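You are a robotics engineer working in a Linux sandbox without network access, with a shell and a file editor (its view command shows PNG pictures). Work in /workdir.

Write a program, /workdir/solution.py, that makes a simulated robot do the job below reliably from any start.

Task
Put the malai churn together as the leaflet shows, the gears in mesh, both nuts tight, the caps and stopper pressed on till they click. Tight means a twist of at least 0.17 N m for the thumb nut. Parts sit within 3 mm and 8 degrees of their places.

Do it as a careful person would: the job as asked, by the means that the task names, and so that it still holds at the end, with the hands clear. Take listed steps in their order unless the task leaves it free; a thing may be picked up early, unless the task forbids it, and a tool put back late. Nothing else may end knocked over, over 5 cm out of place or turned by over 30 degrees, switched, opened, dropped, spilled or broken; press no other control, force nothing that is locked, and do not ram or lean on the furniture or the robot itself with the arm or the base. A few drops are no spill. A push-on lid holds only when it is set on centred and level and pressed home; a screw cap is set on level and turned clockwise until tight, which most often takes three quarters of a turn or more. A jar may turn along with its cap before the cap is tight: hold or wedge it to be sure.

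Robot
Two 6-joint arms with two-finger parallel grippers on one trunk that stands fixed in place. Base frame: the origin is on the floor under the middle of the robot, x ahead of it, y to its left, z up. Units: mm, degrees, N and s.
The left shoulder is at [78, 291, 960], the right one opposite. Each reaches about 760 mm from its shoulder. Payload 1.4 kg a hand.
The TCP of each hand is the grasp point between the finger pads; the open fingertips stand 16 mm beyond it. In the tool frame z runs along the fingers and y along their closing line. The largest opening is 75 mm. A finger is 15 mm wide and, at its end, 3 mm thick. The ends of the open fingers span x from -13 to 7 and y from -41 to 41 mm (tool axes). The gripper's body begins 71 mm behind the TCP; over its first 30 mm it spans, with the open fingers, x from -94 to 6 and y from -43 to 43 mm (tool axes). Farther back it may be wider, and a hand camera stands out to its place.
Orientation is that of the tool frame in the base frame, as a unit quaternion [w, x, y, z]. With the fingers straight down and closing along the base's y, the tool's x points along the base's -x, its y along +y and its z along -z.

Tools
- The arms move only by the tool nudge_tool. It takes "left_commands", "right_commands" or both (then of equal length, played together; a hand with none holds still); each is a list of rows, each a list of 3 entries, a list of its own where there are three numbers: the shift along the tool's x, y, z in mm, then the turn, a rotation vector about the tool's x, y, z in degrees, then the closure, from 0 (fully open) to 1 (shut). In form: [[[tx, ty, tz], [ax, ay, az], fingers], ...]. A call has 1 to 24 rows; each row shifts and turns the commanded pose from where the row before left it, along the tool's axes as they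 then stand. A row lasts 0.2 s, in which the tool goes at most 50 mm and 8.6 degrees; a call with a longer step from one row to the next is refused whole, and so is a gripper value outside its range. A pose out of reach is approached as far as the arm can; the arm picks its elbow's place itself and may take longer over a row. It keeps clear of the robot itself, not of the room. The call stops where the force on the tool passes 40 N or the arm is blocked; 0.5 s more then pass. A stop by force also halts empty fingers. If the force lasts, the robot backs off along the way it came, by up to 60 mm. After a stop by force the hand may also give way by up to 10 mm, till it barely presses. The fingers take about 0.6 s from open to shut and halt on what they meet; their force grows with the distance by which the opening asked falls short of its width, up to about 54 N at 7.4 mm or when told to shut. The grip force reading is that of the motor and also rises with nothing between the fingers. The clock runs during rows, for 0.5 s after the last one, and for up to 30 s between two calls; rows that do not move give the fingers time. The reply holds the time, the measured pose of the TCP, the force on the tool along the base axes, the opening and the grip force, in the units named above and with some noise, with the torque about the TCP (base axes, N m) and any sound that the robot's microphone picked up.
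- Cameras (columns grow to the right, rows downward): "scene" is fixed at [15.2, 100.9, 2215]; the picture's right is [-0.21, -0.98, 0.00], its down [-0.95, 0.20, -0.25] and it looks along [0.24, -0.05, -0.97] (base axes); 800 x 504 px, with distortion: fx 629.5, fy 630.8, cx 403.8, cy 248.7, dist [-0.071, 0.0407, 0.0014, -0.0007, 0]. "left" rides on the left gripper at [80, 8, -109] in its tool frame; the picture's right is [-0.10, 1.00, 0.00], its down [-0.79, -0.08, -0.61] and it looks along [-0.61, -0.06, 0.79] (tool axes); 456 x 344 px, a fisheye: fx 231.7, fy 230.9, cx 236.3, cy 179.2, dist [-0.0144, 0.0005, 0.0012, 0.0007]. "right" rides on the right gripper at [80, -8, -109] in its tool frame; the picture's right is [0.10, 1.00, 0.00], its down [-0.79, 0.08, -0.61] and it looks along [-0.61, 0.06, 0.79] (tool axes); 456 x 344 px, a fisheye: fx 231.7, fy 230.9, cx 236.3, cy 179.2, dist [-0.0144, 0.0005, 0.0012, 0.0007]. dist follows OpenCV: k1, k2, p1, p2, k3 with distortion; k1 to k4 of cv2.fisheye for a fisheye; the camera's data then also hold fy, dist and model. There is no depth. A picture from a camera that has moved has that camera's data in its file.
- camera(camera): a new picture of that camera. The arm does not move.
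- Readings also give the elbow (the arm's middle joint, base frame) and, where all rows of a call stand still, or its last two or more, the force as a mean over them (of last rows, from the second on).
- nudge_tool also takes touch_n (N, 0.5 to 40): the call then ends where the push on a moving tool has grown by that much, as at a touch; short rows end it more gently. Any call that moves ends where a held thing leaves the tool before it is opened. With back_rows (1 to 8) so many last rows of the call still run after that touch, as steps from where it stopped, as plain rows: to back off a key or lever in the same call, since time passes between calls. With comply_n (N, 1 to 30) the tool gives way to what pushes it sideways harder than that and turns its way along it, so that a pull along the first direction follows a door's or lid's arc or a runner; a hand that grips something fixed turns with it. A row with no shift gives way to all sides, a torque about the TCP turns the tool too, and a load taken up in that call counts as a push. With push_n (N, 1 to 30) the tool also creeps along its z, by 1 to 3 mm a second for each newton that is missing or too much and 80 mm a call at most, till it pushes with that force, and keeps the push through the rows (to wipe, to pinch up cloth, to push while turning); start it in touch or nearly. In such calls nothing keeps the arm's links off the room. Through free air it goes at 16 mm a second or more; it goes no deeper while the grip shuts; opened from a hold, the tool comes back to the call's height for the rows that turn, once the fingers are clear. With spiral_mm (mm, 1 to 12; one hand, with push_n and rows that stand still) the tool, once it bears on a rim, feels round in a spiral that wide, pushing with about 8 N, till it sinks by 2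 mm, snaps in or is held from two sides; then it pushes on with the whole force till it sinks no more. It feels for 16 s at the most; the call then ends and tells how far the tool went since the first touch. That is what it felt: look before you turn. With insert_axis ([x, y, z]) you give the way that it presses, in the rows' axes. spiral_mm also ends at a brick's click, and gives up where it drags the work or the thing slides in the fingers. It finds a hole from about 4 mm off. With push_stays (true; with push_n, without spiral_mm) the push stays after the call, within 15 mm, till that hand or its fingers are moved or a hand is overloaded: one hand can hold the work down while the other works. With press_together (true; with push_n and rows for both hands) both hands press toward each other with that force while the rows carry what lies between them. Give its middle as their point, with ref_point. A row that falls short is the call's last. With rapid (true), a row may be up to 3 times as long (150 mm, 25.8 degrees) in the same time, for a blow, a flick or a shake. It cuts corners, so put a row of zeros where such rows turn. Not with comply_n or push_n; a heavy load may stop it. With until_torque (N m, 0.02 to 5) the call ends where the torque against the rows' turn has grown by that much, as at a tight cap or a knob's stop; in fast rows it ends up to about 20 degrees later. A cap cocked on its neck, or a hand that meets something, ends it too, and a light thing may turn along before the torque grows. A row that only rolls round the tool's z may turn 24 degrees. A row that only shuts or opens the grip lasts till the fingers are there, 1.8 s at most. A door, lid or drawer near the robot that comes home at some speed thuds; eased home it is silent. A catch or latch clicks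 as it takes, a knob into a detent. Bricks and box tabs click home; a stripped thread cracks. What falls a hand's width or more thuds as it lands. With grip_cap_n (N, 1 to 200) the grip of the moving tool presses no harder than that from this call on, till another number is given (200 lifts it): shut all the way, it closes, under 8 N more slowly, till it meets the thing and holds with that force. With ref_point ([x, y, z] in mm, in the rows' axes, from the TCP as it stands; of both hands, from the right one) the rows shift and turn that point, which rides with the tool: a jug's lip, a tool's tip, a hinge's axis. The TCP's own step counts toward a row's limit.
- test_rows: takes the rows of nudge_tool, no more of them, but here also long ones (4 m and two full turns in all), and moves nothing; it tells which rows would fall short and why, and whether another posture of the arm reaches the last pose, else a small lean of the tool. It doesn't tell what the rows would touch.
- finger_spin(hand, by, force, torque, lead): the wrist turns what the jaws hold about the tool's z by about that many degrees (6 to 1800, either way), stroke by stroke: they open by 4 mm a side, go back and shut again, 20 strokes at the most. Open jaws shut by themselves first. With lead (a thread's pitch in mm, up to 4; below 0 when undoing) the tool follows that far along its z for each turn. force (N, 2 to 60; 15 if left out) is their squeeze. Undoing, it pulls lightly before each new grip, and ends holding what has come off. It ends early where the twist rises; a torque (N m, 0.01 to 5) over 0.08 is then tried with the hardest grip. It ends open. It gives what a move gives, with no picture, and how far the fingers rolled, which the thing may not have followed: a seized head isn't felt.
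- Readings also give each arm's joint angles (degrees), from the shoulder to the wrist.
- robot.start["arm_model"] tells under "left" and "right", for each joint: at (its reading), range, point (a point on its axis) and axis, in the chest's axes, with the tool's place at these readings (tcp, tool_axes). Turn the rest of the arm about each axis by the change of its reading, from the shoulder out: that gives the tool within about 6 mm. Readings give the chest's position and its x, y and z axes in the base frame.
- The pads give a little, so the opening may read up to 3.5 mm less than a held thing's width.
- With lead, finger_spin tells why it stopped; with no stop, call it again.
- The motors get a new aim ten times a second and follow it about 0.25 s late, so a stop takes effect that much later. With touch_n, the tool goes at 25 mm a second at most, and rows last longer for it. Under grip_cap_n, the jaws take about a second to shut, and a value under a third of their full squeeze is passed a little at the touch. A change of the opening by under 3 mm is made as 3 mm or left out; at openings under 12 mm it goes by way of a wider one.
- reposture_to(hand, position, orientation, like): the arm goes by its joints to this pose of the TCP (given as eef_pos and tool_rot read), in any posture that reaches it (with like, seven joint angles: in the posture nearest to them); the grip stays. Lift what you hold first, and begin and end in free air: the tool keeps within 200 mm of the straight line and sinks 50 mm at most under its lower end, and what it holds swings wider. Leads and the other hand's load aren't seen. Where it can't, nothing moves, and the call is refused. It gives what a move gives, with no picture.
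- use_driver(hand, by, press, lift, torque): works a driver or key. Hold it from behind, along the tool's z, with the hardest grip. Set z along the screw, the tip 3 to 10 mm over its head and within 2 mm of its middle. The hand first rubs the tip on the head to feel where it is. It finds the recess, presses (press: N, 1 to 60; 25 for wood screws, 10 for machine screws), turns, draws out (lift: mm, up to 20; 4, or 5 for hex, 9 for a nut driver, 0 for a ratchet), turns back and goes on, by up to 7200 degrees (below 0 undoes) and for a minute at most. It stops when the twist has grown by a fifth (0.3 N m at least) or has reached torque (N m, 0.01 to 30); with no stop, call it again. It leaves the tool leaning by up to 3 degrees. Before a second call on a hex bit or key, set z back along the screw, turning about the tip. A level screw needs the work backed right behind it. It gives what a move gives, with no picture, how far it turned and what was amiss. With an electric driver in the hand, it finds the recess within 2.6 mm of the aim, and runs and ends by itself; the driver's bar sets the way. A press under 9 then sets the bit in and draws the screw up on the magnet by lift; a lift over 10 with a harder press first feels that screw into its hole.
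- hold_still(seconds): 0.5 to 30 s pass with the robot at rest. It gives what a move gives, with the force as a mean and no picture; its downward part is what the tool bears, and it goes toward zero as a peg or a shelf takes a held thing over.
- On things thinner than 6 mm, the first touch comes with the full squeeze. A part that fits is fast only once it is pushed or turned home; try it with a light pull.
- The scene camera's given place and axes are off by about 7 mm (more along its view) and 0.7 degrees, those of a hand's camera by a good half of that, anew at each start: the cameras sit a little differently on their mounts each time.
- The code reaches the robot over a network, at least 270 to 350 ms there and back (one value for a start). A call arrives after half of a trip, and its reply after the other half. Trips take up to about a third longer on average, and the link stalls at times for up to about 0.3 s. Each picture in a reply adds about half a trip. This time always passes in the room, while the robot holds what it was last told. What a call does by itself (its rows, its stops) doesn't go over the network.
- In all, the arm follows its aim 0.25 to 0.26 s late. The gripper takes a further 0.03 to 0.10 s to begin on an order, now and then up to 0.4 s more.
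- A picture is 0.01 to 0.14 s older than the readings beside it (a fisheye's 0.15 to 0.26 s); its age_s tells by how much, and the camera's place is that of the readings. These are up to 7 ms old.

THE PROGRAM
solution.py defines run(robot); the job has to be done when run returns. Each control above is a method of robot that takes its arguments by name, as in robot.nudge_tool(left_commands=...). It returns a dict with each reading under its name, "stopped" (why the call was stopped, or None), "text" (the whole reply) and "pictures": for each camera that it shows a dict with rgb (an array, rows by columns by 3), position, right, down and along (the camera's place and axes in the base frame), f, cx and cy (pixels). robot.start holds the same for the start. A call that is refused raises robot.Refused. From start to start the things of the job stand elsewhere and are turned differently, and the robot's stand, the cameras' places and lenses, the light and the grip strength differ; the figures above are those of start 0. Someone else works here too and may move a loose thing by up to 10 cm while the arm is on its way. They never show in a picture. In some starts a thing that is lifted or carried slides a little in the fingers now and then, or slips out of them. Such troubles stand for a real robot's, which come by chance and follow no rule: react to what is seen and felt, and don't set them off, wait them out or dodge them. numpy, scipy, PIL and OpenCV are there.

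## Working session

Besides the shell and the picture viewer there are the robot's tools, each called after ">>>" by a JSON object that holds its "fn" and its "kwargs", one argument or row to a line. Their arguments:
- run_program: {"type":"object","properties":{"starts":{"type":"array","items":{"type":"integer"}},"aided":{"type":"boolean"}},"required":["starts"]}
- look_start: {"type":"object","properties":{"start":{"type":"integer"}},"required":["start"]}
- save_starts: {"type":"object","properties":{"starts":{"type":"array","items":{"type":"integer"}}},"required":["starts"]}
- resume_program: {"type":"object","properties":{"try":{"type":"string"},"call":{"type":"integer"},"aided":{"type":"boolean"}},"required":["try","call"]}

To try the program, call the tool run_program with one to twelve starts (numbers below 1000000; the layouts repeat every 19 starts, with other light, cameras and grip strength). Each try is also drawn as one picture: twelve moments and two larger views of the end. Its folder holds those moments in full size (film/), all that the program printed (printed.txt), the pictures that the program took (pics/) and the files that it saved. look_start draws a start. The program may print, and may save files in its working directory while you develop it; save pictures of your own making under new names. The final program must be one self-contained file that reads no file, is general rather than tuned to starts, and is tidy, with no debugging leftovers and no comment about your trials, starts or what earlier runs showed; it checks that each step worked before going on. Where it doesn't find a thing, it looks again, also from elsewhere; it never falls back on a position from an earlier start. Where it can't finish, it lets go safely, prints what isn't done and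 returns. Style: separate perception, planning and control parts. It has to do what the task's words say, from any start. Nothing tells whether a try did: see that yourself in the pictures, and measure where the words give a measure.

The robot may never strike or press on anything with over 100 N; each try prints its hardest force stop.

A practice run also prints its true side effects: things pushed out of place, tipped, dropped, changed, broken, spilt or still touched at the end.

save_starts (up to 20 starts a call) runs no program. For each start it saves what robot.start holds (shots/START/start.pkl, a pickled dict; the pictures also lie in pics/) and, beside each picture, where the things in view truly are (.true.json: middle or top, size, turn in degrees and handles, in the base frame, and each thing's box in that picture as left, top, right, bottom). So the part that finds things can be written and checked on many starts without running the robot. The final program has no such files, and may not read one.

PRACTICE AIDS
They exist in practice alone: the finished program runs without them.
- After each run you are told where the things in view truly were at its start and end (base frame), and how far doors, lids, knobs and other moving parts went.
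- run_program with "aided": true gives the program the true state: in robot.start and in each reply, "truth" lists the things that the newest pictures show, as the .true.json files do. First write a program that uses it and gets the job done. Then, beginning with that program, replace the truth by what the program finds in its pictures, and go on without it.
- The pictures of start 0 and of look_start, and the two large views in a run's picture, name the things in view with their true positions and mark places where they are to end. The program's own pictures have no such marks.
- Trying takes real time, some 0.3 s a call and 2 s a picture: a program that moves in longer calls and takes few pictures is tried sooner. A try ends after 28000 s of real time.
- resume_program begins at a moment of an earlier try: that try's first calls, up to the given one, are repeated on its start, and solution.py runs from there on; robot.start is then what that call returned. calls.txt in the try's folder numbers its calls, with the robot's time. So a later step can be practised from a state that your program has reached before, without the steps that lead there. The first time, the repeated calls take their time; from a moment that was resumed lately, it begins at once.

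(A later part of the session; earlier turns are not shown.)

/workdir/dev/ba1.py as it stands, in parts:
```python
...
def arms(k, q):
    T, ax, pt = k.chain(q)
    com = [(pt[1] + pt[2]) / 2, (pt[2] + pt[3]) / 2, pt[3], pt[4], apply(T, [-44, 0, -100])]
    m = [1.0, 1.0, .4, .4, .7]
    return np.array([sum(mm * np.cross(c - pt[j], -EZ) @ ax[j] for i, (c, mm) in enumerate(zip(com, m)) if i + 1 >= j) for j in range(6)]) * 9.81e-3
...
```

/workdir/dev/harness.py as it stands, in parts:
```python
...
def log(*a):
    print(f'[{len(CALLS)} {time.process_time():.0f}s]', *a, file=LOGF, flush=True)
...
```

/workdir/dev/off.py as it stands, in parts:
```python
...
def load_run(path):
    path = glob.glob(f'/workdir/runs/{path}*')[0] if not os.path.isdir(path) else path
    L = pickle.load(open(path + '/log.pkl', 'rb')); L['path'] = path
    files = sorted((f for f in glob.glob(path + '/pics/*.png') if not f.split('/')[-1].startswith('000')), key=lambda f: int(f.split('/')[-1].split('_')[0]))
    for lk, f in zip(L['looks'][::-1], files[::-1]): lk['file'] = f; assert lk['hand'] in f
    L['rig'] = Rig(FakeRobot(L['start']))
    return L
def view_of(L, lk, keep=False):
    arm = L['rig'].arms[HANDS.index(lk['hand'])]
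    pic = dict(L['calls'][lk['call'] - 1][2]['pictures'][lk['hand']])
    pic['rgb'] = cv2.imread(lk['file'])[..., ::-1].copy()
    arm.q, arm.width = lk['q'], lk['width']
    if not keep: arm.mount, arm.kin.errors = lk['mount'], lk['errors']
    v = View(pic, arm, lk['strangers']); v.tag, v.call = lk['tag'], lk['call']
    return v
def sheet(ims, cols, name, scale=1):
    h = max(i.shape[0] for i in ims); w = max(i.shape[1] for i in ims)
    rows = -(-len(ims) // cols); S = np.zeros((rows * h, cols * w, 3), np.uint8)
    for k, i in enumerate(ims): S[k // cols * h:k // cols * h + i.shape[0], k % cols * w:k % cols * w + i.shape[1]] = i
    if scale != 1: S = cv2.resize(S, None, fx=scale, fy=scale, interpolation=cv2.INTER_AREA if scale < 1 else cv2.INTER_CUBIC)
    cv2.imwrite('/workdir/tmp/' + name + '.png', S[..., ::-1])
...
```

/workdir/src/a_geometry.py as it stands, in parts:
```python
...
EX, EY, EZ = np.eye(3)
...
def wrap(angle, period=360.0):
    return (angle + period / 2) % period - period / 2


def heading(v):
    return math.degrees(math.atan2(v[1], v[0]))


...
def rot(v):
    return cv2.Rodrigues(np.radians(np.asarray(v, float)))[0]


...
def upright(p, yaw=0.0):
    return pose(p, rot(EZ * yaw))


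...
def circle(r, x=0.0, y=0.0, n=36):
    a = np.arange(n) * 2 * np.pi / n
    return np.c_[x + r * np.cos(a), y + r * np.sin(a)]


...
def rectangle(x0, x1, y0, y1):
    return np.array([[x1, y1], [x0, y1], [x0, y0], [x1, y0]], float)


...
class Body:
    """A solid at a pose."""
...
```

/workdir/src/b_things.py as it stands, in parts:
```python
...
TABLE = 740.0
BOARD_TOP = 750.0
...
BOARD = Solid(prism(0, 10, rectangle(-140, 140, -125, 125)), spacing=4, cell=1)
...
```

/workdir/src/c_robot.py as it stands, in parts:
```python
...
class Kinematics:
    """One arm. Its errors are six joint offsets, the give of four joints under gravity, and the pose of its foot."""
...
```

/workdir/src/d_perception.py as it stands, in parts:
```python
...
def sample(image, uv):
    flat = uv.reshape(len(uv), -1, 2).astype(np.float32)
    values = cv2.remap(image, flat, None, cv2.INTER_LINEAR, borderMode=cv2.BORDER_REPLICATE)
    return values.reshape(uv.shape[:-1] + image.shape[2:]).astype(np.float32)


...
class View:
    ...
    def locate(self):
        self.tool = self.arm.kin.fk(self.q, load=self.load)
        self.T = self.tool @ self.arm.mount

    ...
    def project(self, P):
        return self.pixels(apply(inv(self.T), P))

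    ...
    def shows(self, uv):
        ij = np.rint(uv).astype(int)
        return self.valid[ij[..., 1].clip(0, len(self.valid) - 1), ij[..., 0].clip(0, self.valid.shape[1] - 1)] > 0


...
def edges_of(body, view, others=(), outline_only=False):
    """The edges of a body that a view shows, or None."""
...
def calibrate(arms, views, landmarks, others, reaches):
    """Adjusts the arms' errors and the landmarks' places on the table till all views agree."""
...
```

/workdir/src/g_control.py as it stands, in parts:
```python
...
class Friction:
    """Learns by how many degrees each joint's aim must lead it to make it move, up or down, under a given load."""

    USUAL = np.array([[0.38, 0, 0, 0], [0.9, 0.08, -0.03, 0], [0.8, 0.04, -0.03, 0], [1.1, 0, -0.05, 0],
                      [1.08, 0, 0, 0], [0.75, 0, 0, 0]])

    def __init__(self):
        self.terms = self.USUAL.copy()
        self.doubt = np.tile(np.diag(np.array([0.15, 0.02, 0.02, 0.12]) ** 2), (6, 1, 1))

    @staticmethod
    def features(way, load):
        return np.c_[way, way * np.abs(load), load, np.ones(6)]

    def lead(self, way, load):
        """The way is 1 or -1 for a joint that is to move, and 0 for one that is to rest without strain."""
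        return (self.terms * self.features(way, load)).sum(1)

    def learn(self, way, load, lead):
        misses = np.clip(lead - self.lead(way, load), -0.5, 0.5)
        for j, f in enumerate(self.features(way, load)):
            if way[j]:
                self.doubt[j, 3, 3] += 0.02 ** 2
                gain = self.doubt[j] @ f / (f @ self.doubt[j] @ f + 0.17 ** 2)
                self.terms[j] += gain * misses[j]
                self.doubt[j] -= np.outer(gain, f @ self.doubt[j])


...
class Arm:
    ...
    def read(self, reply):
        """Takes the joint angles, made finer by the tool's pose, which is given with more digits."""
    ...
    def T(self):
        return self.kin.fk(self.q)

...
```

View /workdir/tmp/a.png

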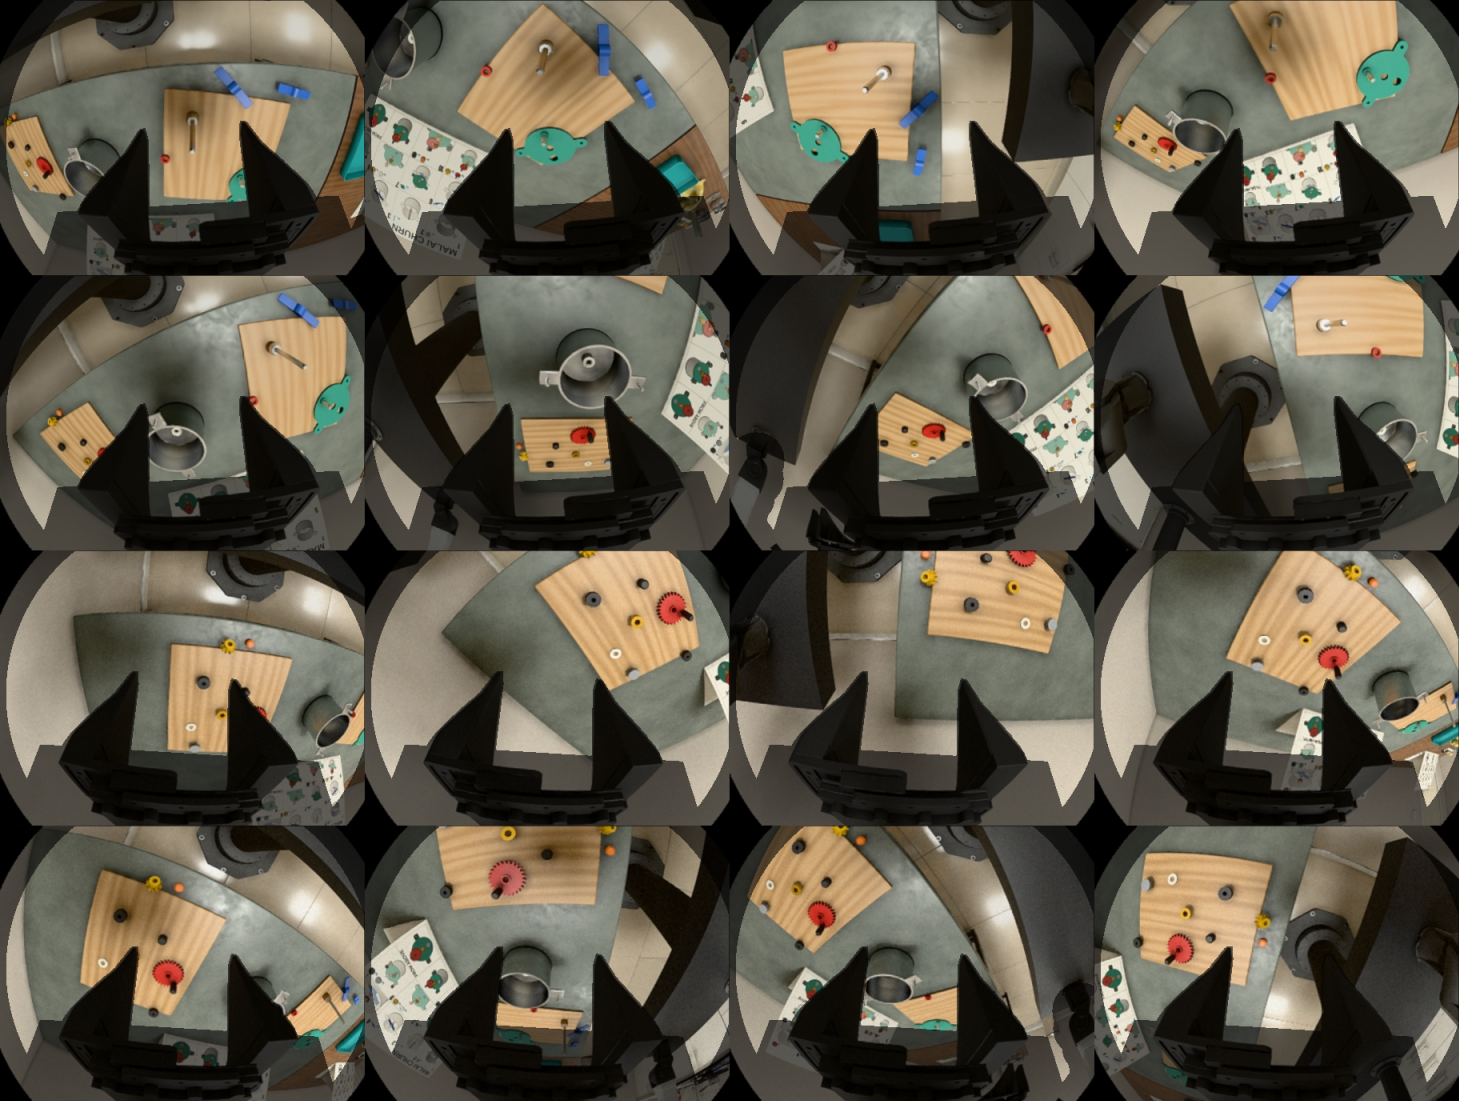

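>>> {"fn": "run_program", "kwargs": {
  "starts": [2,5,6,7,8,9,10,11],
  "aided": true
}}

```text
start 2: the program ran to its end; ended at 246 s after 121 calls; force stops 0; side effects: none; picture: runs/013_start2/film.png
truly, at the start (base frame, mm): churn pot middle [310.0, 119.0, 792.0], turned 151.0 degrees; churn spindle middle [278.0, 287.0, 810.0], turned -86.0 degrees; churn paddle middle [216.0, 385.0, 758.0], turned -13.0 degrees; churn paddle middle [427.0, 275.0, 759.0], turned 173.0 degrees; paddle spacer middle [219.0, 444.0, 754.0], turned 66.0 degrees; churn lid middle [513.0, 422.0, 767.0], turned 58.0 degrees; brass bush middle [344.0, -254.0, 757.0], turned -35.0 degrees; small gear middle [216.0, -140.0, 754.0], turned 50.0 degrees; thrust ring middle [509.0, -127.0, 750.0], turned 179.0 degrees; crank gear middle [412.0, -156.0, 771.0], turned 46.0 degrees; axle cap middle [316.0, -147.0, 757.0], turned 103.0 degrees; spindle cap middle [531.0, -262.0, 747.0], turned 85.0 degrees; filler stopper middle [271.0, -270.0, 758.0], turned 66.0 degrees; thumb nut middle [502.0, -225.0, 757.0], turned -1.0 degrees; thumb nut middle [459.0, -293.0, 757.0], turned 103.0 degrees; gear board middle [367.0, -210.0, 745.0], turned -90.0 degrees
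truly, at the end (base frame, mm): churn pot middle [310.0, 119.0, 792.0], turned 151.0 degrees; churn spindle middle [278.0, 287.0, 810.0], turned -86.0 degrees; churn paddle middle [216.0, 385.0, 758.0], turned -13.0 degrees; churn paddle middle [427.0, 275.0, 759.0], turned 173.0 degrees; paddle spacer middle [219.0, 444.0, 754.0], turned 66.0 degrees; churn lid middle [513.0, 422.0, 767.0], turned 58.0 degrees; brass bush middle [344.0, -254.0, 757.0], turned -35.0 degrees; small gear middle [216.0, -140.0, 754.0], turned 50.0 degrees; thrust ring middle [509.0, -127.0, 750.0], turned 179.0 degrees; crank gear middle [412.0, -156.0, 771.0], turned 46.0 degrees; axle cap middle [316.0, -147.0, 757.0], turned 103.0 degrees; spindle cap middle [531.0, -262.0, 747.0], turned 85.0 degrees; filler stopper middle [271.0, -270.0, 758.0], turned 66.0 degrees; thumb nut middle [502.0, -225.0, 757.0], turned -1.0 degrees; thumb nut middle [459.0, -293.0, 757.0], turned 103.0 degrees; paddle board middle [363.0, 363.0, 754.0], turned -86.0 degrees

start 5: the program ran to its end; ended at 274 s after 143 calls; force stops 0; side effects: none; picture: runs/013_start5/film.png
truly, at the start (base frame, mm): churn pot middle [430.0, 27.0, 792.0], turned 164.0 degrees; churn spindle middle [346.0, 256.0, 810.0], turned -88.0 degrees; churn paddle middle [320.0, 395.0, 759.0], turned 85.0 degrees; churn paddle middle [547.0, 405.0, 759.0], turned -143.0 degrees; paddle spacer middle [259.0, 240.0, 744.0], turned -162.0 degrees; churn lid middle [528.0, 243.0, 769.0], turned 92.0 degrees; brass bush middle [257.0, -195.0, 751.0], turned -84.0 degrees; small gear middle [258.0, -293.0, 755.0], turned 67.0 degrees; thrust ring middle [436.0, -252.0, 752.0], turned -113.0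 degrees; crank gear middle [467.0, -204.0, 771.0], turned 168.0 degrees; axle cap middle [365.0, -222.0, 757.0], turned -72.0 degrees; spindle cap middle [308.0, -215.0, 757.0], turned -140.0 degrees; filler stopper middle [312.0, -317.0, 758.0], turned -13.0 degrees; thumb nut middle [445.0, -333.0, 757.0], turned -75.0 degrees; thumb nut middle [559.0, -315.0, 752.0], turned -91.0 degrees; gear board middle [408.0, -243.0, 745.0], turned -92.0 degrees
truly, at the end (base frame, mm): churn pot middle [430.0, 27.0, 792.0], turned 164.0 degrees; churn spindle middle [346.0, 256.0, 810.0], turned -88.0 degrees; churn paddle middle [320.0, 395.0, 759.0], turned 85.0 degrees; churn paddle middle [547.0, 405.0, 759.0], turned -143.0 degrees; paddle spacer middle [259.0, 240.0, 744.0], turned -162.0 degrees; churn lid middle [528.0, 243.0, 769.0], turned 92.0 degrees; brass bush middle [257.0, -195.0, 751.0], turned -84.0 degrees; small gear middle [258.0, -293.0, 755.0], turned 67.0 degrees; thrust ring middle [436.0, -252.0, 752.0], turned -113.0 degrees; crank gear middle [467.0, -204.0, 771.0], turned 168.0 degrees; axle cap middle [365.0, -222.0, 757.0], turned -72.0 degrees; spindle cap middle [308.0, -215.0, 757.0], turned -140.0 degrees; filler stopper middle [312.0, -317.0, 758.0], turned -13.0 degrees; thumb nut middle [445.0, -333.0, 757.0], turned -75.0 degrees; thumb nut middle [559.0, -315.0, 752.0], turned -91.0 degrees; gear board middle [408.0, -243.0, 745.0], turned -92.0 degrees

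start 6: the program ran to its end; ended at 269 s after 145 calls; force stops 0; side effects: none; picture: runs/013_start6/film.png
truly, at the start (base frame, mm): churn pot middle [398.0, 57.0, 792.0], turned -7.0 degrees; churn spindle middle [323.0, 270.0, 810.0], turned -98.0 degrees; churn paddle middle [293.0, 471.0, 758.0], turned -11.0 degrees; churn paddle middle [278.0, 393.0, 749.0], turned -103.0 degrees; paddle spacer middle [249.0, 247.0, 744.0], turned 96.0 degrees; churn lid middle [455.0, 418.0, 769.0], turned 163.0 degrees; brass bush middle [264.0, -157.0, 757.0], turned 60.0 degrees; small gear middle [397.0, -185.0, 759.0], turned -24.0 degrees; thrust ring middle [372.0, -182.0, 752.0], turned 98.0 degrees; crank gear middle [467.0, -177.0, 771.0], turned 89.0 degrees; axle cap middle [352.0, -245.0, 757.0], turned -28.0 degrees; spindle cap middle [353.0, -285.0, 757.0], turned -77.0 degrees; filler stopper middle [260.0, -297.0, 751.0], turned -29.0 degrees; thumb nut middle [469.0, -297.0, 757.0], turned 40.0 degrees; thumb nut middle [321.0, -188.0, 757.0], turned 174.0 degrees; gear board middle [406.0, -211.0, 745.0], turned -86.0 degrees
truly, at the end (base frame, mm): churn pot middle [398.0, 57.0, 792.0], turned -7.0 degrees; churn spindle middle [323.0, 270.0, 810.0], turned -98.0 degrees; churn paddle middle [293.0, 471.0, 758.0], turned -11.0 degrees; churn paddle middle [278.0, 393.0, 749.0], turned -103.0 degrees; paddle spacer middle [249.0, 247.0, 744.0], turned 96.0 degrees; churn lid middle [455.0, 418.0, 769.0], turned 163.0 degrees; brass bush middle [311.0, -124.0, 757.0], turned 79.0 degrees; small gear middle [397.0, -185.0, 759.0], turned -24.0 degrees; thrust ring middle [372.0, -182.0, 752.0], turned 98.0 degrees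; crank gear middle [467.0, -177.0, 771.0], turned 89.0 degrees; axle cap middle [352.0, -245.0, 757.0], turned -28.0 degrees; spindle cap middle [353.0, -285.0, 757.0], turned -77.0 degrees; filler stopper middle [260.0, -297.0, 751.0], turned -29.0 degrees; thumb nut middle [469.0, -297.0, 757.0], turned 40.0 degrees; thumb nut middle [321.0, -188.0, 757.0], turned 174.0 degrees; paddle board middle [422.0, 327.0, 754.0], turned -98.0 degrees

start 7: the program ran to its end; ended at 275 s after 144 calls; force stops 0; side effects: none; picture: runs/013_start7/film.png
truly, at the start (base frame, mm): churn pot middle [456.0, -51.0, 792.0], turned 19.0 degrees; churn spindle middle [305.0, 169.0, 810.0], turned -92.0 degrees; churn paddle middle [280.0, 241.0, 759.0], turned -26.0 degrees; churn paddle middle [456.0, 123.0, 759.0], turned -166.0 degrees; paddle spacer middle [361.0, 198.0, 754.0], turned 69.0 degrees; churn lid middle [543.0, 294.0, 768.0], turned -21.0 degrees; brass bush middle [343.0, -412.0, 757.0], turned -159.0 degrees; small gear middle [264.0, -391.0, 749.0], turned 28.0 degrees; thrust ring middle [407.0, -424.0, 752.0], turned 144.0 degrees; crank gear middle [341.0, -274.0, 771.0], turned -171.0 degrees; axle cap middle [444.0, -344.0, 757.0], turned 15.0 degrees; spindle cap middle [374.0, -364.0, 757.0], turned 121.0 degrees; filler stopper middle [437.0, -287.0, 758.0], turned 91.0 degrees; thumb nut middle [543.0, -269.0, 757.0], turned 95.0 degrees; thumb nut middle [508.0, -316.0, 757.0], turned -77.0 degrees; gear board middle [441.0, -339.0, 745.0], turned -92.0 degrees
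truly, at the end (base frame, mm): churn pot middle [456.0, -51.0, 792.0], turned 19.0 degrees; churn spindle middle [305.0, 169.0, 810.0], turned -92.0 degrees; churn paddle middle [280.0, 241.0, 759.0], turned -26.0 degrees; churn paddle middle [456.0, 123.0, 759.0], turned -166.0 degrees; paddle spacer middle [361.0, 198.0, 754.0], turned 69.0 degrees; churn lid middle [543.0, 294.0, 768.0], turned -21.0 degrees; brass bush middle [343.0, -412.0, 757.0], turned -159.0 degrees; small gear middle [264.0, -391.0, 749.0], turned 28.0 degrees; thrust ring middle [407.0, -424.0, 752.0], turned 144.0 degrees; crank gear middle [341.0, -274.0, 771.0], turned -171.0 degrees; axle cap middle [444.0, -344.0, 757.0], turned 15.0 degrees; spindle cap middle [374.0, -364.0, 757.0], turned 121.0 degrees; filler stopper middle [437.0, -287.0, 758.0], turned 91.0 degrees; thumb nut middle [543.0, -269.0, 757.0], turned 95.0 degrees; thumb nut middle [508.0, -316.0, 757.0], turned -77.0 degrees; paddle board middle [397.0, 236.0, 754.0], turned -92.0 degrees

start 8: the program ran to its end; ended at 267 s after 133 calls; force stops 0; side effects: none; picture: runs/013_start8/film.png
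truly, at the start (base frame, mm): churn pot middle [393.0, 57.0, 792.0], turned 23.0 degrees; churn spindle middle [315.0, 278.0, 810.0], turned -102.0 degrees; churn paddle middle [282.0, 313.0, 759.0], turned 77.0 degrees; churn paddle middle [386.0, 376.0, 759.0], turned -102.0 degrees; paddle spacer middle [620.0, 115.0, 744.0], turned 124.0 degrees; churn lid middle [529.0, 327.0, 769.0], turned -171.0 degrees; brass bush middle [261.0, -318.0, 751.0], turned 88.0 degrees; small gear middle [357.0, -302.0, 759.0], turned -98.0 degrees; thrust ring middle [363.0, -180.0, 752.0], turned 161.0 degrees; crank gear middle [457.0, -244.0, 771.0], turned -161.0 degrees; axle cap middle [386.0, -355.0, 757.0], turned 141.0 degrees; spindle cap middle [523.0, -206.0, 757.0], turned 92.0 degrees; filler stopper middle [561.0, -304.0, 752.0], turned 60.0 degrees; thumb nut middle [275.0, -244.0, 757.0], turned 162.0 degrees; thumb nut middle [534.0, -243.0, 757.0], turned -180.0 degrees; gear board middle [410.0, -272.0, 745.0], turned -88.0 degrees
truly, at the end (base frame, mm): churn pot middle [393.0, 57.0, 792.0], turned 23.0 degrees; churn spindle middle [315.0, 278.0, 810.0], turned -102.0 degrees; churn paddle middle [282.0, 313.0, 759.0], turned 77.0 degrees; churn paddle middle [386.0, 376.0, 759.0], turned -102.0 degrees; paddle spacer middle [620.0, 115.0, 744.0], turned 124.0 degrees; churn lid middle [529.0, 327.0, 769.0], turned -171.0 degrees; brass bush middle [261.0, -318.0, 751.0], turned 88.0 degrees; small gear middle [357.0, -302.0, 759.0], turned -98.0 degrees; thrust ring middle [363.0, -180.0, 752.0], turned 161.0 degrees; crank gear middle [457.0, -244.0, 771.0], turned -161.0 degrees; axle cap middle [386.0, -355.0, 757.0], turned 141.0 degrees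; spindle cap middle [523.0, -206.0, 757.0], turned 92.0 degrees; filler stopper middle [561.0, -304.0, 752.0], turned 60.0 degrees; thumb nut middle [275.0, -244.0, 757.0], turned 162.0 degrees; thumb nut middle [534.0, -243.0, 757.0], turned -180.0 degrees; paddle board middle [418.0, 329.0, 754.0], turned -102.0 degrees

start 9: the program ran to its end; ended at 290 s after 141 calls; force stops 0; side effects: none; picture: runs/013_start9/film.png
truly, at the start (base frame, mm): churn pot middle [431.0, 4.0, 792.0], turned 35.0 degrees; churn spindle middle [391.0, 237.0, 810.0], turned -87.0 degrees; churn paddle middle [331.0, 175.0, 749.0], turned 108.0 degrees; churn paddle middle [447.0, 223.0, 759.0], turned 121.0 degrees; paddle spacer middle [308.0, 386.0, 744.0], turned 20.0 degrees; churn lid middle [621.0, 363.0, 768.0], turned 132.0 degrees; brass bush middle [570.0, -274.0, 757.0], turned -39.0 degrees; small gear middle [473.0, -194.0, 759.0], turned -69.0 degrees; thrust ring middle [435.0, -354.0, 752.0], turned 169.0 degrees; crank gear middle [590.0, -173.0, 771.0], turned 147.0 degrees; axle cap middle [313.0, -164.0, 749.0], turned 92.0 degrees; spindle cap middle [312.0, -222.0, 747.0], turned -50.0 degrees; filler stopper middle [420.0, -244.0, 758.0], turned -102.0 degrees; thumb nut middle [359.0, -350.0, 757.0], turned 0.0 degrees; thumb nut middle [437.0, -306.0, 757.0], turned -142.0 degrees; gear board middle [467.0, -260.0, 745.0], turned -90.0 degrees
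truly, at the end (base frame, mm): churn pot middle [431.0, 4.0, 792.0], turned 35.0 degrees; churn spindle middle [391.0, 237.0, 810.0], turned -87.0 degrees; churn paddle middle [331.0, 175.0, 749.0], turned 108.0 degrees; churn paddle middle [447.0, 223.0, 759.0], turned 121.0 degrees; paddle spacer middle [308.0, 386.0, 744.0], turned 20.0 degrees; churn lid middle [621.0, 363.0, 768.0], turned 132.0 degrees; brass bush middle [570.0, -274.0, 757.0], turned -39.0 degrees; small gear middle [473.0, -194.0, 759.0], turned -69.0 degrees; thrust ring middle [435.0, -354.0, 752.0], turned 169.0 degrees; crank gear middle [590.0, -173.0, 771.0], turned 147.0 degrees; axle cap middle [313.0, -164.0, 749.0], turned 92.0 degrees; spindle cap middle [312.0, -222.0, 747.0], turned -50.0 degrees; filler stopper middle [420.0, -244.0, 758.0], turned -102.0 degrees; thumb nut middle [359.0, -350.0, 757.0], turned 0.0 degrees; thumb nut middle [437.0, -306.0, 757.0], turned -142.0 degrees; paddle board middle [476.0, 312.0, 754.0], turned -87.0 degrees

start 10: the program ran to its end; ended at 278 s after 144 calls; force stops 0; side effects: none; picture: runs/013_start10/film.png
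truly, at the start (base frame, mm): churn pot middle [379.0, -3.0, 792.0], turned 5.0 degrees; churn spindle middle [277.0, 250.0, 810.0], turned -90.0 degrees; churn paddle middle [429.0, 424.0, 759.0], turned 65.0 degrees; churn paddle middle [194.0, 294.0, 751.0], turned 100.0 degrees; paddle spacer middle [265.0, 189.0, 750.0], turned -131.0 degrees; churn lid middle [395.0, 245.0, 769.0], turned -62.0 degrees; brass bush middle [378.0, -203.0, 757.0], turned 108.0 degrees; small gear middle [221.0, -293.0, 759.0], turned 70.0 degrees; thrust ring middle [383.0, -300.0, 752.0], turned 67.0 degrees; crank gear middle [460.0, -202.0, 771.0], turned 61.0 degrees; axle cap middle [400.0, -347.0, 757.0], turned -19.0 degrees; spindle cap middle [506.0, -293.0, 747.0], turned -158.0 degrees; filler stopper middle [370.0, -255.0, 758.0], turned 1.0 degrees; thumb nut middle [232.0, -355.0, 757.0], turned -94.0 degrees; thumb nut middle [297.0, -334.0, 757.0], turned -21.0 degrees; gear board middle [339.0, -288.0, 745.0], turned -92.0 degrees
truly, at the end (base frame, mm): churn pot middle [379.0, -3.0, 792.0], turned 5.0 degrees; churn spindle middle [277.0, 250.0, 810.0], turned -90.0 degrees; churn paddle middle [429.0, 424.0, 759.0], turned 65.0 degrees; churn paddle middle [194.0, 294.0, 751.0], turned 100.0 degrees; paddle spacer middle [265.0, 189.0, 750.0], turned -131.0 degrees; churn lid middle [395.0, 245.0, 769.0], turned -62.0 degrees; brass bush middle [378.0, -203.0, 757.0], turned 108.0 degrees; small gear middle [221.0, -293.0, 759.0], turned 70.0 degrees; thrust ring middle [383.0, -300.0, 752.0], turned 67.0 degrees; crank gear middle [460.0, -202.0, 771.0], turned 61.0 degrees; axle cap middle [400.0, -347.0, 757.0], turned -19.0 degrees; spindle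 cap middle [506.0, -293.0, 747.0], turned -158.0 degrees; filler stopper middle [370.0, -255.0, 758.0], turned 1.0 degrees; thumb nut middle [232.0, -355.0, 757.0], turned -94.0 degrees; thumb nut middle [297.0, -334.0, 757.0], turned -21.0 degrees; gear board middle [339.0, -288.0, 745.0], turned -92.0 degrees

start 11: the program ran to its end; ended at 228 s after 122 calls; force stops 0; side effects: none; picture: runs/013_start11/film.png
truly, at the start (base frame, mm): churn pot middle [479.0, 50.0, 792.0], turned 143.0 degrees; churn spindle middle [439.0, 337.0, 810.0], turned -83.0 degrees; churn paddle middle [369.0, 268.0, 751.0], turned 62.0 degrees; churn paddle middle [446.0, 476.0, 759.0], turned 152.0 degrees; paddle spacer middle [616.0, 334.0, 754.0], turned -153.0 degrees; churn lid middle [606.0, 448.0, 769.0], turned -172.0 degrees; brass bush middle [506.0, -133.0, 757.0], turned 21.0 degrees; small gear middle [431.0, -230.0, 759.0], turned -69.0 degrees; thrust ring middle [417.0, -205.0, 752.0], turned -91.0 degrees; crank gear middle [588.0, -163.0, 771.0], turned -91.0 degrees; axle cap middle [648.0, -209.0, 757.0], turned 45.0 degrees; spindle cap middle [510.0, -208.0, 757.0], turned 7.0 degrees; filler stopper middle [398.0, -153.0, 758.0], turned -176.0 degrees; thumb nut middle [633.0, -297.0, 757.0], turned -59.0 degrees; thumb nut middle [462.0, -289.0, 757.0], turned 2.0 degrees; gear board middle [517.0, -217.0, 745.0], turned -91.0 degrees
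truly, at the end (base frame, mm): churn pot middle [479.0, 50.0, 792.0], turned 143.0 degrees; churn spindle middle [439.0, 337.0, 810.0], turned -83.0 degrees; churn paddle middle [369.0, 268.0, 751.0], turned 62.0 degrees; churn paddle middle [446.0, 476.0, 759.0], turned 152.0 degrees; paddle spacer middle [616.0, 334.0, 754.0], turned -153.0 degrees; churn lid middle [606.0, 448.0, 769.0], turned -172.0 degrees; brass bush middle [506.0, -133.0, 757.0], turned 21.0 degrees; small gear middle [431.0, -230.0, 759.0], turned -69.0 degrees; thrust ring middle [417.0, -205.0, 752.0], turned -91.0 degrees; crank gear middle [588.0, -163.0, 771.0], turned -91.0 degrees; axle cap middle [648.0, -209.0, 757.0], turned 45.0 degrees; spindle cap middle [510.0, -208.0, 757.0], turned 7.0 degrees; filler stopper middle [398.0, -153.0, 758.0], turned -176.0 degrees; thumb nut middle [633.0, -297.0, 757.0], turned -59.0 degrees; thumb nut middle [462.0, -289.0, 757.0], turned 2.0 degrees; paddle board middle [520.0, 417.0, 754.0], turned -83.0 degrees
```

```bash
cd /workdir && python3 - <<'EOF'
exec(open('/workdir/dev/off.py').read())
rows=[[] for j in range(6)]
for path in sorted(glob.glob('runs/01[23]_*')):
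    L=pickle.load(open(path+'/log.pkl','rb'))
    ids={}
    for n in L['notes']:
        _,i,way,load,lead,pred=n; k=ids.setdefault(i,len(ids))
        for j in range(6):
            if way[j]: rows[j].append((way[j],load[j],lead[j],pred[j],hash(path)%100000*2+k))
for j in range(6):
    r=np.array(rows[j]); way,load,lead,pred,g=r.T
    F=np.c_[way,way*abs(load),load,np.ones(len(r))]
    x=np.linalg.solve(F.T@F+1e-2*np.eye(4),F.T@lead); e=lead-F@x
    per=[];res=[]
    for u in np.unique(g):
        m=g==u; y=np.linalg.solve(F[m].T@F[m]+np.diag([.1,30,30,.1]),F[m].T@e[m]); per.append(y); res+=list(e[m]-F[m]@y)
    print(j,len(r),np.round(x,3),'load',load.mean().round(2),load.std().round(2),'res',e.std().round(3),'per-arm res',np.std(res).round(3),'online',(lead-pred).std().round(3),'spread',np.std(per,0).round(3))
EOF
```

```text
0 614 [0.43 0.   0.   0.02] load 0.0 0.0 res 0.151 per-arm res 0.123 online 0.138 spread [0.05 0.   0.   0.07]
1 744 [ 0.34  0.15 -0.03  0.01] load 7.15 2.23 res 0.198 per-arm res 0.158 online 0.217 spread [0.1  0.01 0.02 0.12]
2 751 [ 0.86  0.04  0.02 -0.28] load 4.94 0.43 res 0.296 per-arm res 0.253 online 0.268 spread [0.08 0.01 0.01 0.14]
3 742 [ 1.1   0.27 -0.08  0.  ] load 0.39 0.22 res 0.276 per-arm res 0.225 online 0.246 spread [0.14 0.01 0.01 0.08]
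4 474 [ 0.99  0.38 -0.19  0.01] load -0.0 0.11 res 0.173 per-arm res 0.116 online 0.145 spread [0.12 0.   0.   0.04]
5 502 [ 0.9   0.01 -0.08  0.02] load -0.0 0.0 res 0.188 per-arm res 0.154 online 0.181 spread [0.09 0.   0.   0.06]
```

```bash
cd /workdir && python3 - <<'EOF'
p='src/g_control.py'; s=open(p).read()
a=s.index('    USUAL = np.array([[0.38'); b=s.index('    def __init__(self):\n        self.terms')
s=s[:a]+'''    USUAL = np.array([[0.43, 0, 0, 0], [0.34, 0.15, -0.03, 0], [0.86, 0.04, 0.02, -0.28], [1.1, 0.27, -0.08, 0],
                      [0.99, 0.38, -0.19, 0], [0.9, 0, 0, 0]])

'''+s[b:]
s=s.replace("np.array([0.15, 0.02, 0.02, 0.12])","np.array([0.12, 0.015, 0.015, 0.1])")
open(p,'w').write(s)
EOF
cat > src/e_survey.py <<'EOF'


# ======================================================================================================
# Perception: the table from above
# ======================================================================================================

class Plan:
    """A level grid, seen from above: rows run along x, columns along y."""

    def __init__(self, low, high, cell):
        self.low, self.cell = np.array(low, float), cell
        self.xy = np.stack(np.meshgrid(*(np.arange(a, b, cell) for a, b in zip(low, high)), indexing="ij"), -1)

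    def drape(self, view, z, image):
        """An image of the view laid out on the level z, and where it is valid."""
        uv = view.project(np.dstack([self.xy, np.full(self.xy.shape[:2], z)]))
        return sample(image, uv), view.shows(uv)

    def mosaic(self, views, z, image_of):
        """The views' mean on the level z, and the number of views behind each cell."""
        total, count = 0.0, 0.0
        for view in views:
            image, valid = self.drape(view, z, image_of(view))
            total, count = total + image * valid.reshape(valid.shape + (1,) * (image.ndim - 2)), count + valid
        return (total.T / np.maximum(count, 1).T).T, count

    def kernel(self, outline, yaw, half):
        """A mask, half cells to each side, of an outline turned by yaw."""
        corners = outline @ rot(EZ * yaw)[:2, :2].T / self.cell + half
        return cv2.fillPoly(np.zeros((2 * half + 1,) * 2, np.uint8), [np.rint(corners[:, ::-1] * 16).astype(np.int32)], 1,
                            shift=4).astype(np.float32)

    def peak(self, score):
        at = np.unravel_index(np.argmax(score), score.shape)
        return self.xy[at], score[at]


TOP = Plan((100, -760), (900, 760), 5.0)


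def find_board(views, side):
    """The wooden board on that side of the robot (1 left, -1 right), and how clearly it stands out."""
    wood, count = TOP.mosaic(views, BOARD_TOP, woodness)
    known = (count > 0).astype(np.float32)
    mean = lambda k: cv2.filter2D(wood.astype(np.float32) * known, -1, k) / (cv2.filter2D(known, -1, k) + 0.1 * k.sum())
    best = []
    for yaw in range(-40, 41, 4):
        inside = TOP.kernel(rectangle(-140, 140, -125, 125), yaw, 48)
        around = TOP.kernel(rectangle(-165, 165, -150, 150), yaw, 48) - inside
        best.append((*TOP.peak((mean(inside) - mean(around)) * (side * TOP.xy[..., 1] > 60)), yaw))
    xy, score, yaw = max(best, key=lambda b: b[1])
    return Body("board", BOARD, upright([*xy, TABLE], yaw)), score
EOF
cat > dev/t1.py <<'EOF'
exec(open('/workdir/dev/off.py').read())
def truth_of(L):
    T={}
    for r in [L['start']]+[c[2] for c in L['calls']]:
        seen={}
        for t in r.get('truth') or []: seen.setdefault(t['name'],[]).append(t)
        for k,v in seen.items(): T.setdefault(k,v)
    return T
ims=[]
for path in sorted(glob.glob('runs/01[23]_*')):
    L=load_run(path); T=truth_of(L); arms=L['rig'].arms
    vs=[view_of(L,lk) for lk in L['looks'] if lk['tag']=='survey']
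    t0=time.time(); boards=[]; out=[]
    for arm,side in zip(arms,(1,-1)):
        b,sc=find_board([v for v in vs if v.arm is arm],side); boards.append(b); out.append(round(float(sc),2))
    t1=time.time()
    s=calibrate(arms,vs,boards,boards,(25,18,12,8,5,3,3,2,2)); t2=time.time()
    print(path[-8:],out,round(s,2),'t',round(t1-t0,1),round(t2-t1,1),end=' ')
    for b,n in zip(boards,('paddle board','gear board')):
        if n in T: print(b.T[:2,3]-T[n][0]['centre'][:2], round(wrap(heading(b.T[:3,0])-T[n][0]['yaw'],90),1),end=' ')
    print()
    for a in arms: print('    ',a.kin.errors)
    ims.append(TOP.mosaic(vs,745,lambda v:v.rgb)[0][::-1,::-1].astype(np.uint8))
sheet(ims,3,'a',1.5)
EOF
python3 dev/t1.py
```

```text
2_start0 [0.66, 0.78] 0.7 t 0.5 0.4 [8.36 2.55] -0.5 [ 8.07 -1.98] -0.1 
     [-0.36  0.4  -0.52 -1.32 -0.75  1.01  0.04  0.03  0.27  0.2   0.51  2.47  2.9   0.08 -1.01  0.03]
     [-0.1   0.37 -0.3  -1.56  0.07  0.71  0.03  0.04  0.31  0.2  -0.51 -2.47  3.96 -0.15 -0.84 -0.01]
2_start1 [0.68, 0.68] 0.74 t 0.4 0.3 [16.44 -6.04] -0.7 [  7.9  -10.66] -0.8 
     [ 0.58  0.48 -0.83 -3.43 -0.11  3.18  0.04  0.03  0.25  0.21 -1.77  0.74  2.43  0.14 -1.03 -0.05]
     [-0.6   0.07 -0.73 -0.72  1.5  -2.77  0.03  0.04  0.3   0.22  1.77 -0.74  1.17  0.04 -0.61 -0.05]
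2_start3 [0.61, 0.67] 0.63 t 0.4 0.3 [14.78  6.23] 0.3 [13.12  1.81] -0.1 
     [ 0.05  0.12 -1.26 -1.91  1.91 -3.37  0.04  0.03  0.29  0.22 -0.03 -1.47  3.21  0.02 -0.21 -0.  ]
     [-0.12  0.28 -0.21 -2.67  0.64  2.15  0.05  0.03  0.28  0.21  0.03  1.47  4.26 -0.07 -1.1  -0.01]
2_start4 [0.59, 0.73] 0.78 t 0.4 0.3 [8.3  4.82] 0.7 [10.14  1.13] 0.1 
     [-0.96  0.61 -0.52 -1.15 -2.14 -1.81  0.02  0.04  0.28  0.2   1.61  2.95  1.64  0.16 -1.18  0.09]
     [-0.03  0.33 -0.59 -2.28 -1.33 -0.3   0.04  0.03  0.25  0.21 -1.61 -2.95  2.36 -0.04 -0.93 -0.  ]
_start10 [0.54, 0.52] 0.72 t 0.4 0.3 [ 4.79 -9.18] -1.7 [-13.35 -12.14] -1.6 
     [-0.03  0.16 -0.9  -0.61 -5.48 -2.05  0.03  0.04  0.27  0.21 -1.61  3.13  0.63  0.37 -0.76  0.01]
     [-1.41 -0.35  0.3   3.01  1.7   4.43  0.05  0.05  0.36  0.22  1.61 -3.13  0.23 -0.21 -0.75 -0.13]
_start11 [0.63, 0.72] 0.67 t 0.4 0.3 [ 2.26 11.16] 0.4 [12.26  6.61] 1.2 
     [-1.    0.7  -0.61  0.48 -0.11  2.3   0.04  0.04  0.31  0.2   3.04  2.81  1.59  0.07 -1.28  0.09]
     [ 0.91  0.04 -0.93 -2.94 -0.15 -1.1   0.03  0.04  0.29  0.23 -3.04 -2.81 -0.19 -0.04 -0.8   0.08]
3_start2 [0.67, 0.74] 0.71 t 0.4 0.3 [-15.06  11.91] 1.3 [-1.76  7.05] 1.4 
     [-1.18 -0.54 -0.06  3.85  0.2  -1.1   0.02  0.04  0.32  0.21  2.31  2.87  0.74  0.13 -0.05  0.11]
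     [ 0.53 -0.24 -0.03 -0.62 -2.27  0.09  0.03  0.04  0.28  0.21 -2.31 -2.87  2.67 -0.17 -0.6   0.05]
3_start5 [0.58, 0.7] 0.72 t 0.5 0.4 [-14.03  12.42] 1.6 [-0.01  6.22] 1.6 
     [-0.84 -0.04 -0.06  3.54  0.94  4.28  0.02  0.04  0.31  0.2   1.66  5.62  1.21  0.28 -0.49  0.08]
     [ 0.87  0.34 -0.57 -0.13 -2.18  0.33  0.05  0.04  0.27  0.2  -1.66 -5.62  2.45 -0.   -0.83  0.08]
3_start6 [0.62, 0.6] 0.75 t 0.5 0.4 [-3.96 -2.38] -0.1 [-7.41 -6.58] -0.4 
     [-0.14  0.44 -0.57  1.75 -1.28 -0.    0.04  0.04  0.31  0.2   1.05  0.53  1.39  0.24 -0.92  0.01]
     [ 0.45  0.21 -0.12  1.67  3.74  0.74  0.02  0.04  0.31  0.2  -1.05 -0.53  1.95 -0.08 -0.73  0.04]
3_start7 [0.68, 0.52] 0.73 t 0.4 0.4 [-2.3  -4.28] -0.7 [-9.23 -9.24] -0.7 
     [ 0.26  0.21 -0.03  0.36 -1.3  -5.71  0.04  0.03  0.22  0.19  0.61 -1.36  3.17  0.2  -0.89 -0.02]
     [ 0.43  0.16 -0.45  2.25  4.01 -2.64  0.03  0.04  0.31  0.22 -0.61  1.35  0.31  0.27 -0.82  0.04]
3_start8 [0.6, 0.74] 0.71 t 0.4 0.3 [-3.05  7.71] 0.8 [2.45 3.11] -0.1 
     [ 0.24  0.28 -0.79  1.18  3.29 -2.69  0.04  0.04  0.29  0.22 -0.25 -2.17  2.01 -0.06 -0.65 -0.02]
     [ 0.35  0.47 -0.61  0.18 -0.22 -3.06  0.04  0.04  0.3   0.22  0.25  2.17  1.77 -0.13 -0.98  0.03]
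3_start9 [0.7, 0.55] 0.73 t 0.4 0.3 [-3.52 -2.67] -0.4 [-12.21  -7.62] -0.8 
     [ 0.01  0.35 -0.69  1.85 -2.06 -1.45  0.03  0.04  0.31  0.2   0.16  3.06  3.01  0.35 -0.41  0.  ]
     [-0.14 -0.09  0.32  2.77  0.98 -0.06  0.04  0.04  0.3   0.2  -0.17 -3.06  2.36  0.09 -0.75 -0.01]
```

```bash
cd /workdir && cat >> dev/off.py <<'EOF'
def truth_of(L):
    T={}
    for r in [L['start']]+[c[2] for c in L['calls']]:
        seen={}
        for t in r.get('truth') or []: seen.setdefault(t['name'],[]).append(t)
        for k,v in seen.items(): T.setdefault(k,v)
    return T
def overlay(v, bodies, k=2):
    im = cv2.resize(v.rgb, None, fx=k, fy=k, interpolation=cv2.INTER_CUBIC)
    for b in bodies:
        e = edges_of(b, v, [o for o in bodies if o is not b])
        if e is not None:
            for p in (e.uv + .5) * k - .5: cv2.circle(im, tuple(np.rint(p * 16).astype(int).tolist()), 12, (255, 0, 255), -1, cv2.LINE_AA, 4)
    return im
EOF
cat > dev/t2.py <<'EOF'
exec(open('/workdir/dev/off.py').read())
L=load_run('012_start1'); T=truth_of(L); arms=L['rig'].arms
vs=[view_of(L,lk) for lk in L['looks'] if lk['tag']=='survey']
boards=[find_board([v for v in vs if v.arm is arm],side)[0] for arm,side in zip(arms,(1,-1))]
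for r in (25,18,12,8,5,3,3,2,2,3,3,3,2,2,2,2):
    s=calibrate(arms,vs,boards,boards,(r,))
    print(r,round(s,2),[b.T[:2,3]-T[n][0]['centre'][:2] for b,n in zip(boards,('paddle board','gear board'))],arms[0].kin.errors)
sheet([overlay(v,boards) for v in (vs[0],vs[1],vs[3],vs[12])],2,'a',0.85)
EOF
python3 dev/t2.py
```

```text
25 0.1 [array([11.35, -1.1 ]), array([ 5.73, -7.24])] [ 0.24 -0.44 -0.42 -2.89  0.24  2.33  0.06  0.03  0.24  0.2  -1.41 -0.42 -0.66  0.21 -1.22 -0.02]
18 0.3 [array([15.26, -3.7 ]), array([ 5.78, -6.52])] [ 0.72 -0.39 -0.02 -3.84  0.41  3.35  0.06  0.03  0.24  0.2  -1.85 -1.28 -2.07  0.4  -1.31 -0.06]
12 0.42 [array([14.48, -6.71]), array([ 4.74, -6.73])] [ 0.86 -0.26  0.05 -3.96  0.24  3.55  0.07  0.03  0.25  0.2  -1.95 -1.47 -2.32  0.39 -1.3  -0.07]
8 0.52 [array([13.57, -8.77]), array([ 3.92, -6.88])] [ 0.87 -0.12 -0.01 -3.9   0.07  3.54  0.07  0.03  0.26  0.2  -1.96 -1.67 -2.29  0.3  -1.27 -0.08]
5 0.58 [array([ 13.06, -10.05]), array([ 3.49, -7.07])] [ 0.88  0.11 -0.15 -3.81  0.01  3.53  0.06  0.03  0.28  0.21 -2.05 -1.75 -2.28  0.15 -1.28 -0.08]
3 0.35 [array([14.83, -7.13]), array([  5.16, -10.11])] [ 0.81  0.18 -0.72 -3.29 -0.06  3.37  0.03  0.03  0.27  0.21 -1.84  0.86  0.63  0.17 -0.92 -0.07]
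3 0.66 [array([16.1 , -6.22]), array([  7.33, -10.71])] [ 0.64  0.32 -0.71 -3.48 -0.11  3.24  0.04  0.03  0.26  0.21 -1.8   0.84  2.31  0.17 -0.98 -0.06]
2 0.73 [array([16.36, -6.09]), array([  7.79, -10.7 ])] [ 0.6   0.45 -0.83 -3.43 -0.11  3.2   0.04  0.03  0.26  0.21 -1.79  0.79  2.4   0.15 -1.01 -0.05]
2 0.74 [array([16.42, -6.05]), array([  7.87, -10.66])] [ 0.59  0.47 -0.83 -3.43 -0.11  3.18  0.04  0.03  0.26  0.21 -1.77  0.76  2.45  0.14 -1.02 -0.05]
3 0.73 [array([16.36, -6.  ]), array([  7.93, -10.73])] [ 0.57  0.34 -0.73 -3.48 -0.13  3.19  0.04  0.03  0.25  0.21 -1.75  0.71  2.45  0.16 -1.   -0.05]
3 0.73 [array([16.35, -5.98]), array([  7.94, -10.72])] [ 0.57  0.29 -0.7  -3.48 -0.13  3.19  0.04  0.03  0.25  0.21 -1.74  0.7   2.38  0.18 -0.99 -0.05]
3 0.73 [array([16.35, -5.97]), array([  7.94, -10.72])] [ 0.57  0.27 -0.69 -3.48 -0.13  3.19  0.04  0.03  0.25  0.21 -1.74  0.69  2.33  0.18 -0.99 -0.05]
2 0.74 [array([16.42, -5.99]), array([  7.91, -10.66])] [ 0.58  0.4  -0.8  -3.43 -0.12  3.18  0.04  0.03  0.25  0.21 -1.76  0.74  2.34  0.16 -1.01 -0.05]
2 0.74 [array([16.43, -6.01]), array([  7.89, -10.66])] [ 0.58  0.45 -0.82 -3.43 -0.12  3.18  0.04  0.03  0.25  0.21 -1.76  0.74  2.44  0.15 -1.02 -0.05]
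2 0.74 [array([16.42, -6.02]), array([  7.89, -10.65])] [ 0.58  0.47 -0.83 -3.42 -0.12  3.17  0.04  0.03  0.25  0.21 -1.76  0.75  2.46  0.14 -1.02 -0.05]
2 0.74 [array([16.42, -6.03]), array([  7.88, -10.66])] [ 0.58  0.48 -0.84 -3.42 -0.12  3.17  0.04  0.03  0.25  0.21 -1.76  0.75  2.46  0.14 -1.02 -0.05]
```

```bash
cd /workdir && cat > dev/t2.py <<'EOF'
exec(open('/workdir/dev/off.py').read())
Kinematics.ERROR_SPREAD[:6]=[1.5,3,3,3,3,3]
for path in sorted(glob.glob('runs/01[23]_*'))[:8]:
    L=load_run(path); T=truth_of(L); arms=L['rig'].arms
    al=[view_of(L,lk) for lk in L['looks'] if lk['tag']!='mount']; vs=[v for v in al if v.tag=='survey']
    boards=[find_board([v for v in vs if v.arm is arm],side)[0] for arm,side in zip(arms,(1,-1))]
    for views,rs in ((vs,(25,18,12,8,5,3,3,2,2)),(al,(8,5,3,3,2,2,2))):
        for v in views: v.locate()
        s=calibrate(arms,views,boards,boards,rs)
        print(path[-8:],round(s,2),[(b.T[:2,3]-T[n][0]['centre'][:2]).round(1).tolist() for b,n in zip(boards,('paddle board','gear board'))], [round(wrap(heading(b.T[:3,0])-T[n][0]['yaw'],90),1) for b,n in zip(boards,('paddle board','gear board'))])
    for a in arms: print('    ',a.kin.errors)
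EOF
python3 dev/t2.py
```

```text
2_start0 0.7 [[8.2, 2.8], [8.3, -1.7]] [-0.5, -0.0]
2_start0 0.56 [[8.1, 3.8], [9.6, -0.3]] [-0.3, 0.1]
     [-0.4   0.59 -0.45 -1.34 -0.55  1.16  0.04  0.    0.39  0.37 -0.12  2.34  1.43 -0.12 -1.17  0.01]
     [ 0.05  0.81 -0.64 -0.85  0.02  0.71  0.05 -0.09  0.32  0.45  0.12 -2.34 -0.23 -0.09 -1.1   0.  ]
2_start1 0.74 [[17.3, -7.1], [7.2, -11.7]] [-0.8, -0.9]
2_start1 0.57 [[17.8, -6.5], [7.5, -11.0]] [-0.9, -0.9]
     [ 0.81  0.59 -0.59 -3.46 -0.1   3.18  0.04 -0.02  0.49  0.35 -0.84  1.21  0.97  0.07 -1.19 -0.03]
     [-0.61  0.48 -0.22 -0.77  1.55 -2.62  0.05 -0.1   0.35  0.57  0.84 -1.21  0.81  0.18 -0.79 -0.02]
2_start3 0.63 [[15.2, 6.0], [13.1, 1.6]] [0.3, -0.2]
2_start3 0.52 [[14.2, 7.5], [14.7, 3.3]] [0.6, 0.0]
     [ 0.09  0.2  -0.87 -2.12  1.99 -3.09  0.04 -0.02  0.36  0.35 -0.38 -0.87  2.26 -0.06 -0.29 -0.01]
     [ 0.09  0.94 -0.23 -2.54  0.55  2.23  0.06 -0.06  0.38  0.43  0.37  0.87  1.46  0.02 -1.53  0.  ]
2_start4 0.78 [[7.7, 5.6], [10.8, 1.9]] [0.8, 0.2]
2_start4 0.64 [[8.1, 5.9], [11.8, 2.1]] [0.8, 0.3]
     [-1.14  0.93 -0.05 -1.55 -2.04 -1.84  0.03 -0.01  0.42  0.41  0.68  2.62  2.02 -0.02 -1.41  0.05]
     [ 0.01  0.52 -0.34 -2.02 -1.34 -0.46  0.06 -0.09  0.36  0.31 -0.68 -2.62  0.17  0.09 -1.16  0.  ]
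_start10 0.72 [[5.8, -10.2], [-14.3, -13.0]] [-1.9, -1.8]
_start10 0.54 [[6.3, -9.2], [-11.8, -12.1]] [-1.7, -1.6]
     [-0.07  0.57 -0.26 -1.18 -5.58 -2.1   0.02 -0.01  0.35  0.46 -1.03  3.2   2.21  0.43 -0.85  0.01]
     [-1.52  0.31  0.38  3.03  1.75  4.38  0.05 -0.06  0.59  0.44  1.03 -3.2  -0.99 -0.05 -0.92 -0.06]
_start11 0.67 [[0.6, 13.2], [13.3, 8.6]] [0.7, 1.4]
_start11 0.55 [[1.2, 13.5], [15.0, 9.4]] [0.8, 1.4]
     [-1.43  1.35 -0.69  0.62 -0.14  2.26  0.04 -0.02  0.26  0.29  1.6   2.36  0.57  0.02 -1.55  0.05]
     [ 1.15  0.68 -0.36 -3.75 -0.17 -1.17  0.06 -0.02  0.39  0.39 -1.6  -2.36  2.37  0.07 -1.21  0.05]
3_start2 0.71 [[-16.6, 13.1], [-1.0, 8.4]] [1.5, 1.6]
3_start2 0.54 [[-14.9, 12.7], [0.3, 8.7]] [1.4, 1.4]
     [-1.45 -0.33  0.05  3.85  0.16 -1.15  0.01  0.    0.4   0.37  1.64  3.13 -0.95  0.1  -0.19  0.06]
     [ 0.82  0.56 -0.2  -0.22 -2.31  0.24  0.03 -0.08  0.51  0.37 -1.64 -3.13 -0.6  -0.08 -1.04  0.03]
3_start5 0.72 [[-15.4, 13.9], [1.0, 7.7]] [1.8, 1.8]
3_start5 0.55 [[-13.1, 12.8], [1.1, 6.9]] [1.6, 1.6]
     [-0.87  0.33 -0.05  3.58  1.11  4.33  0.03 -0.01  0.43  0.43  1.48  5.55 -0.55  0.09 -0.7   0.03]
     [ 0.86  0.76 -0.19  0.02 -2.24  0.25  0.05 -0.12  0.44  0.51 -1.48 -5.55  0.65  0.06 -0.94  0.03]
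```

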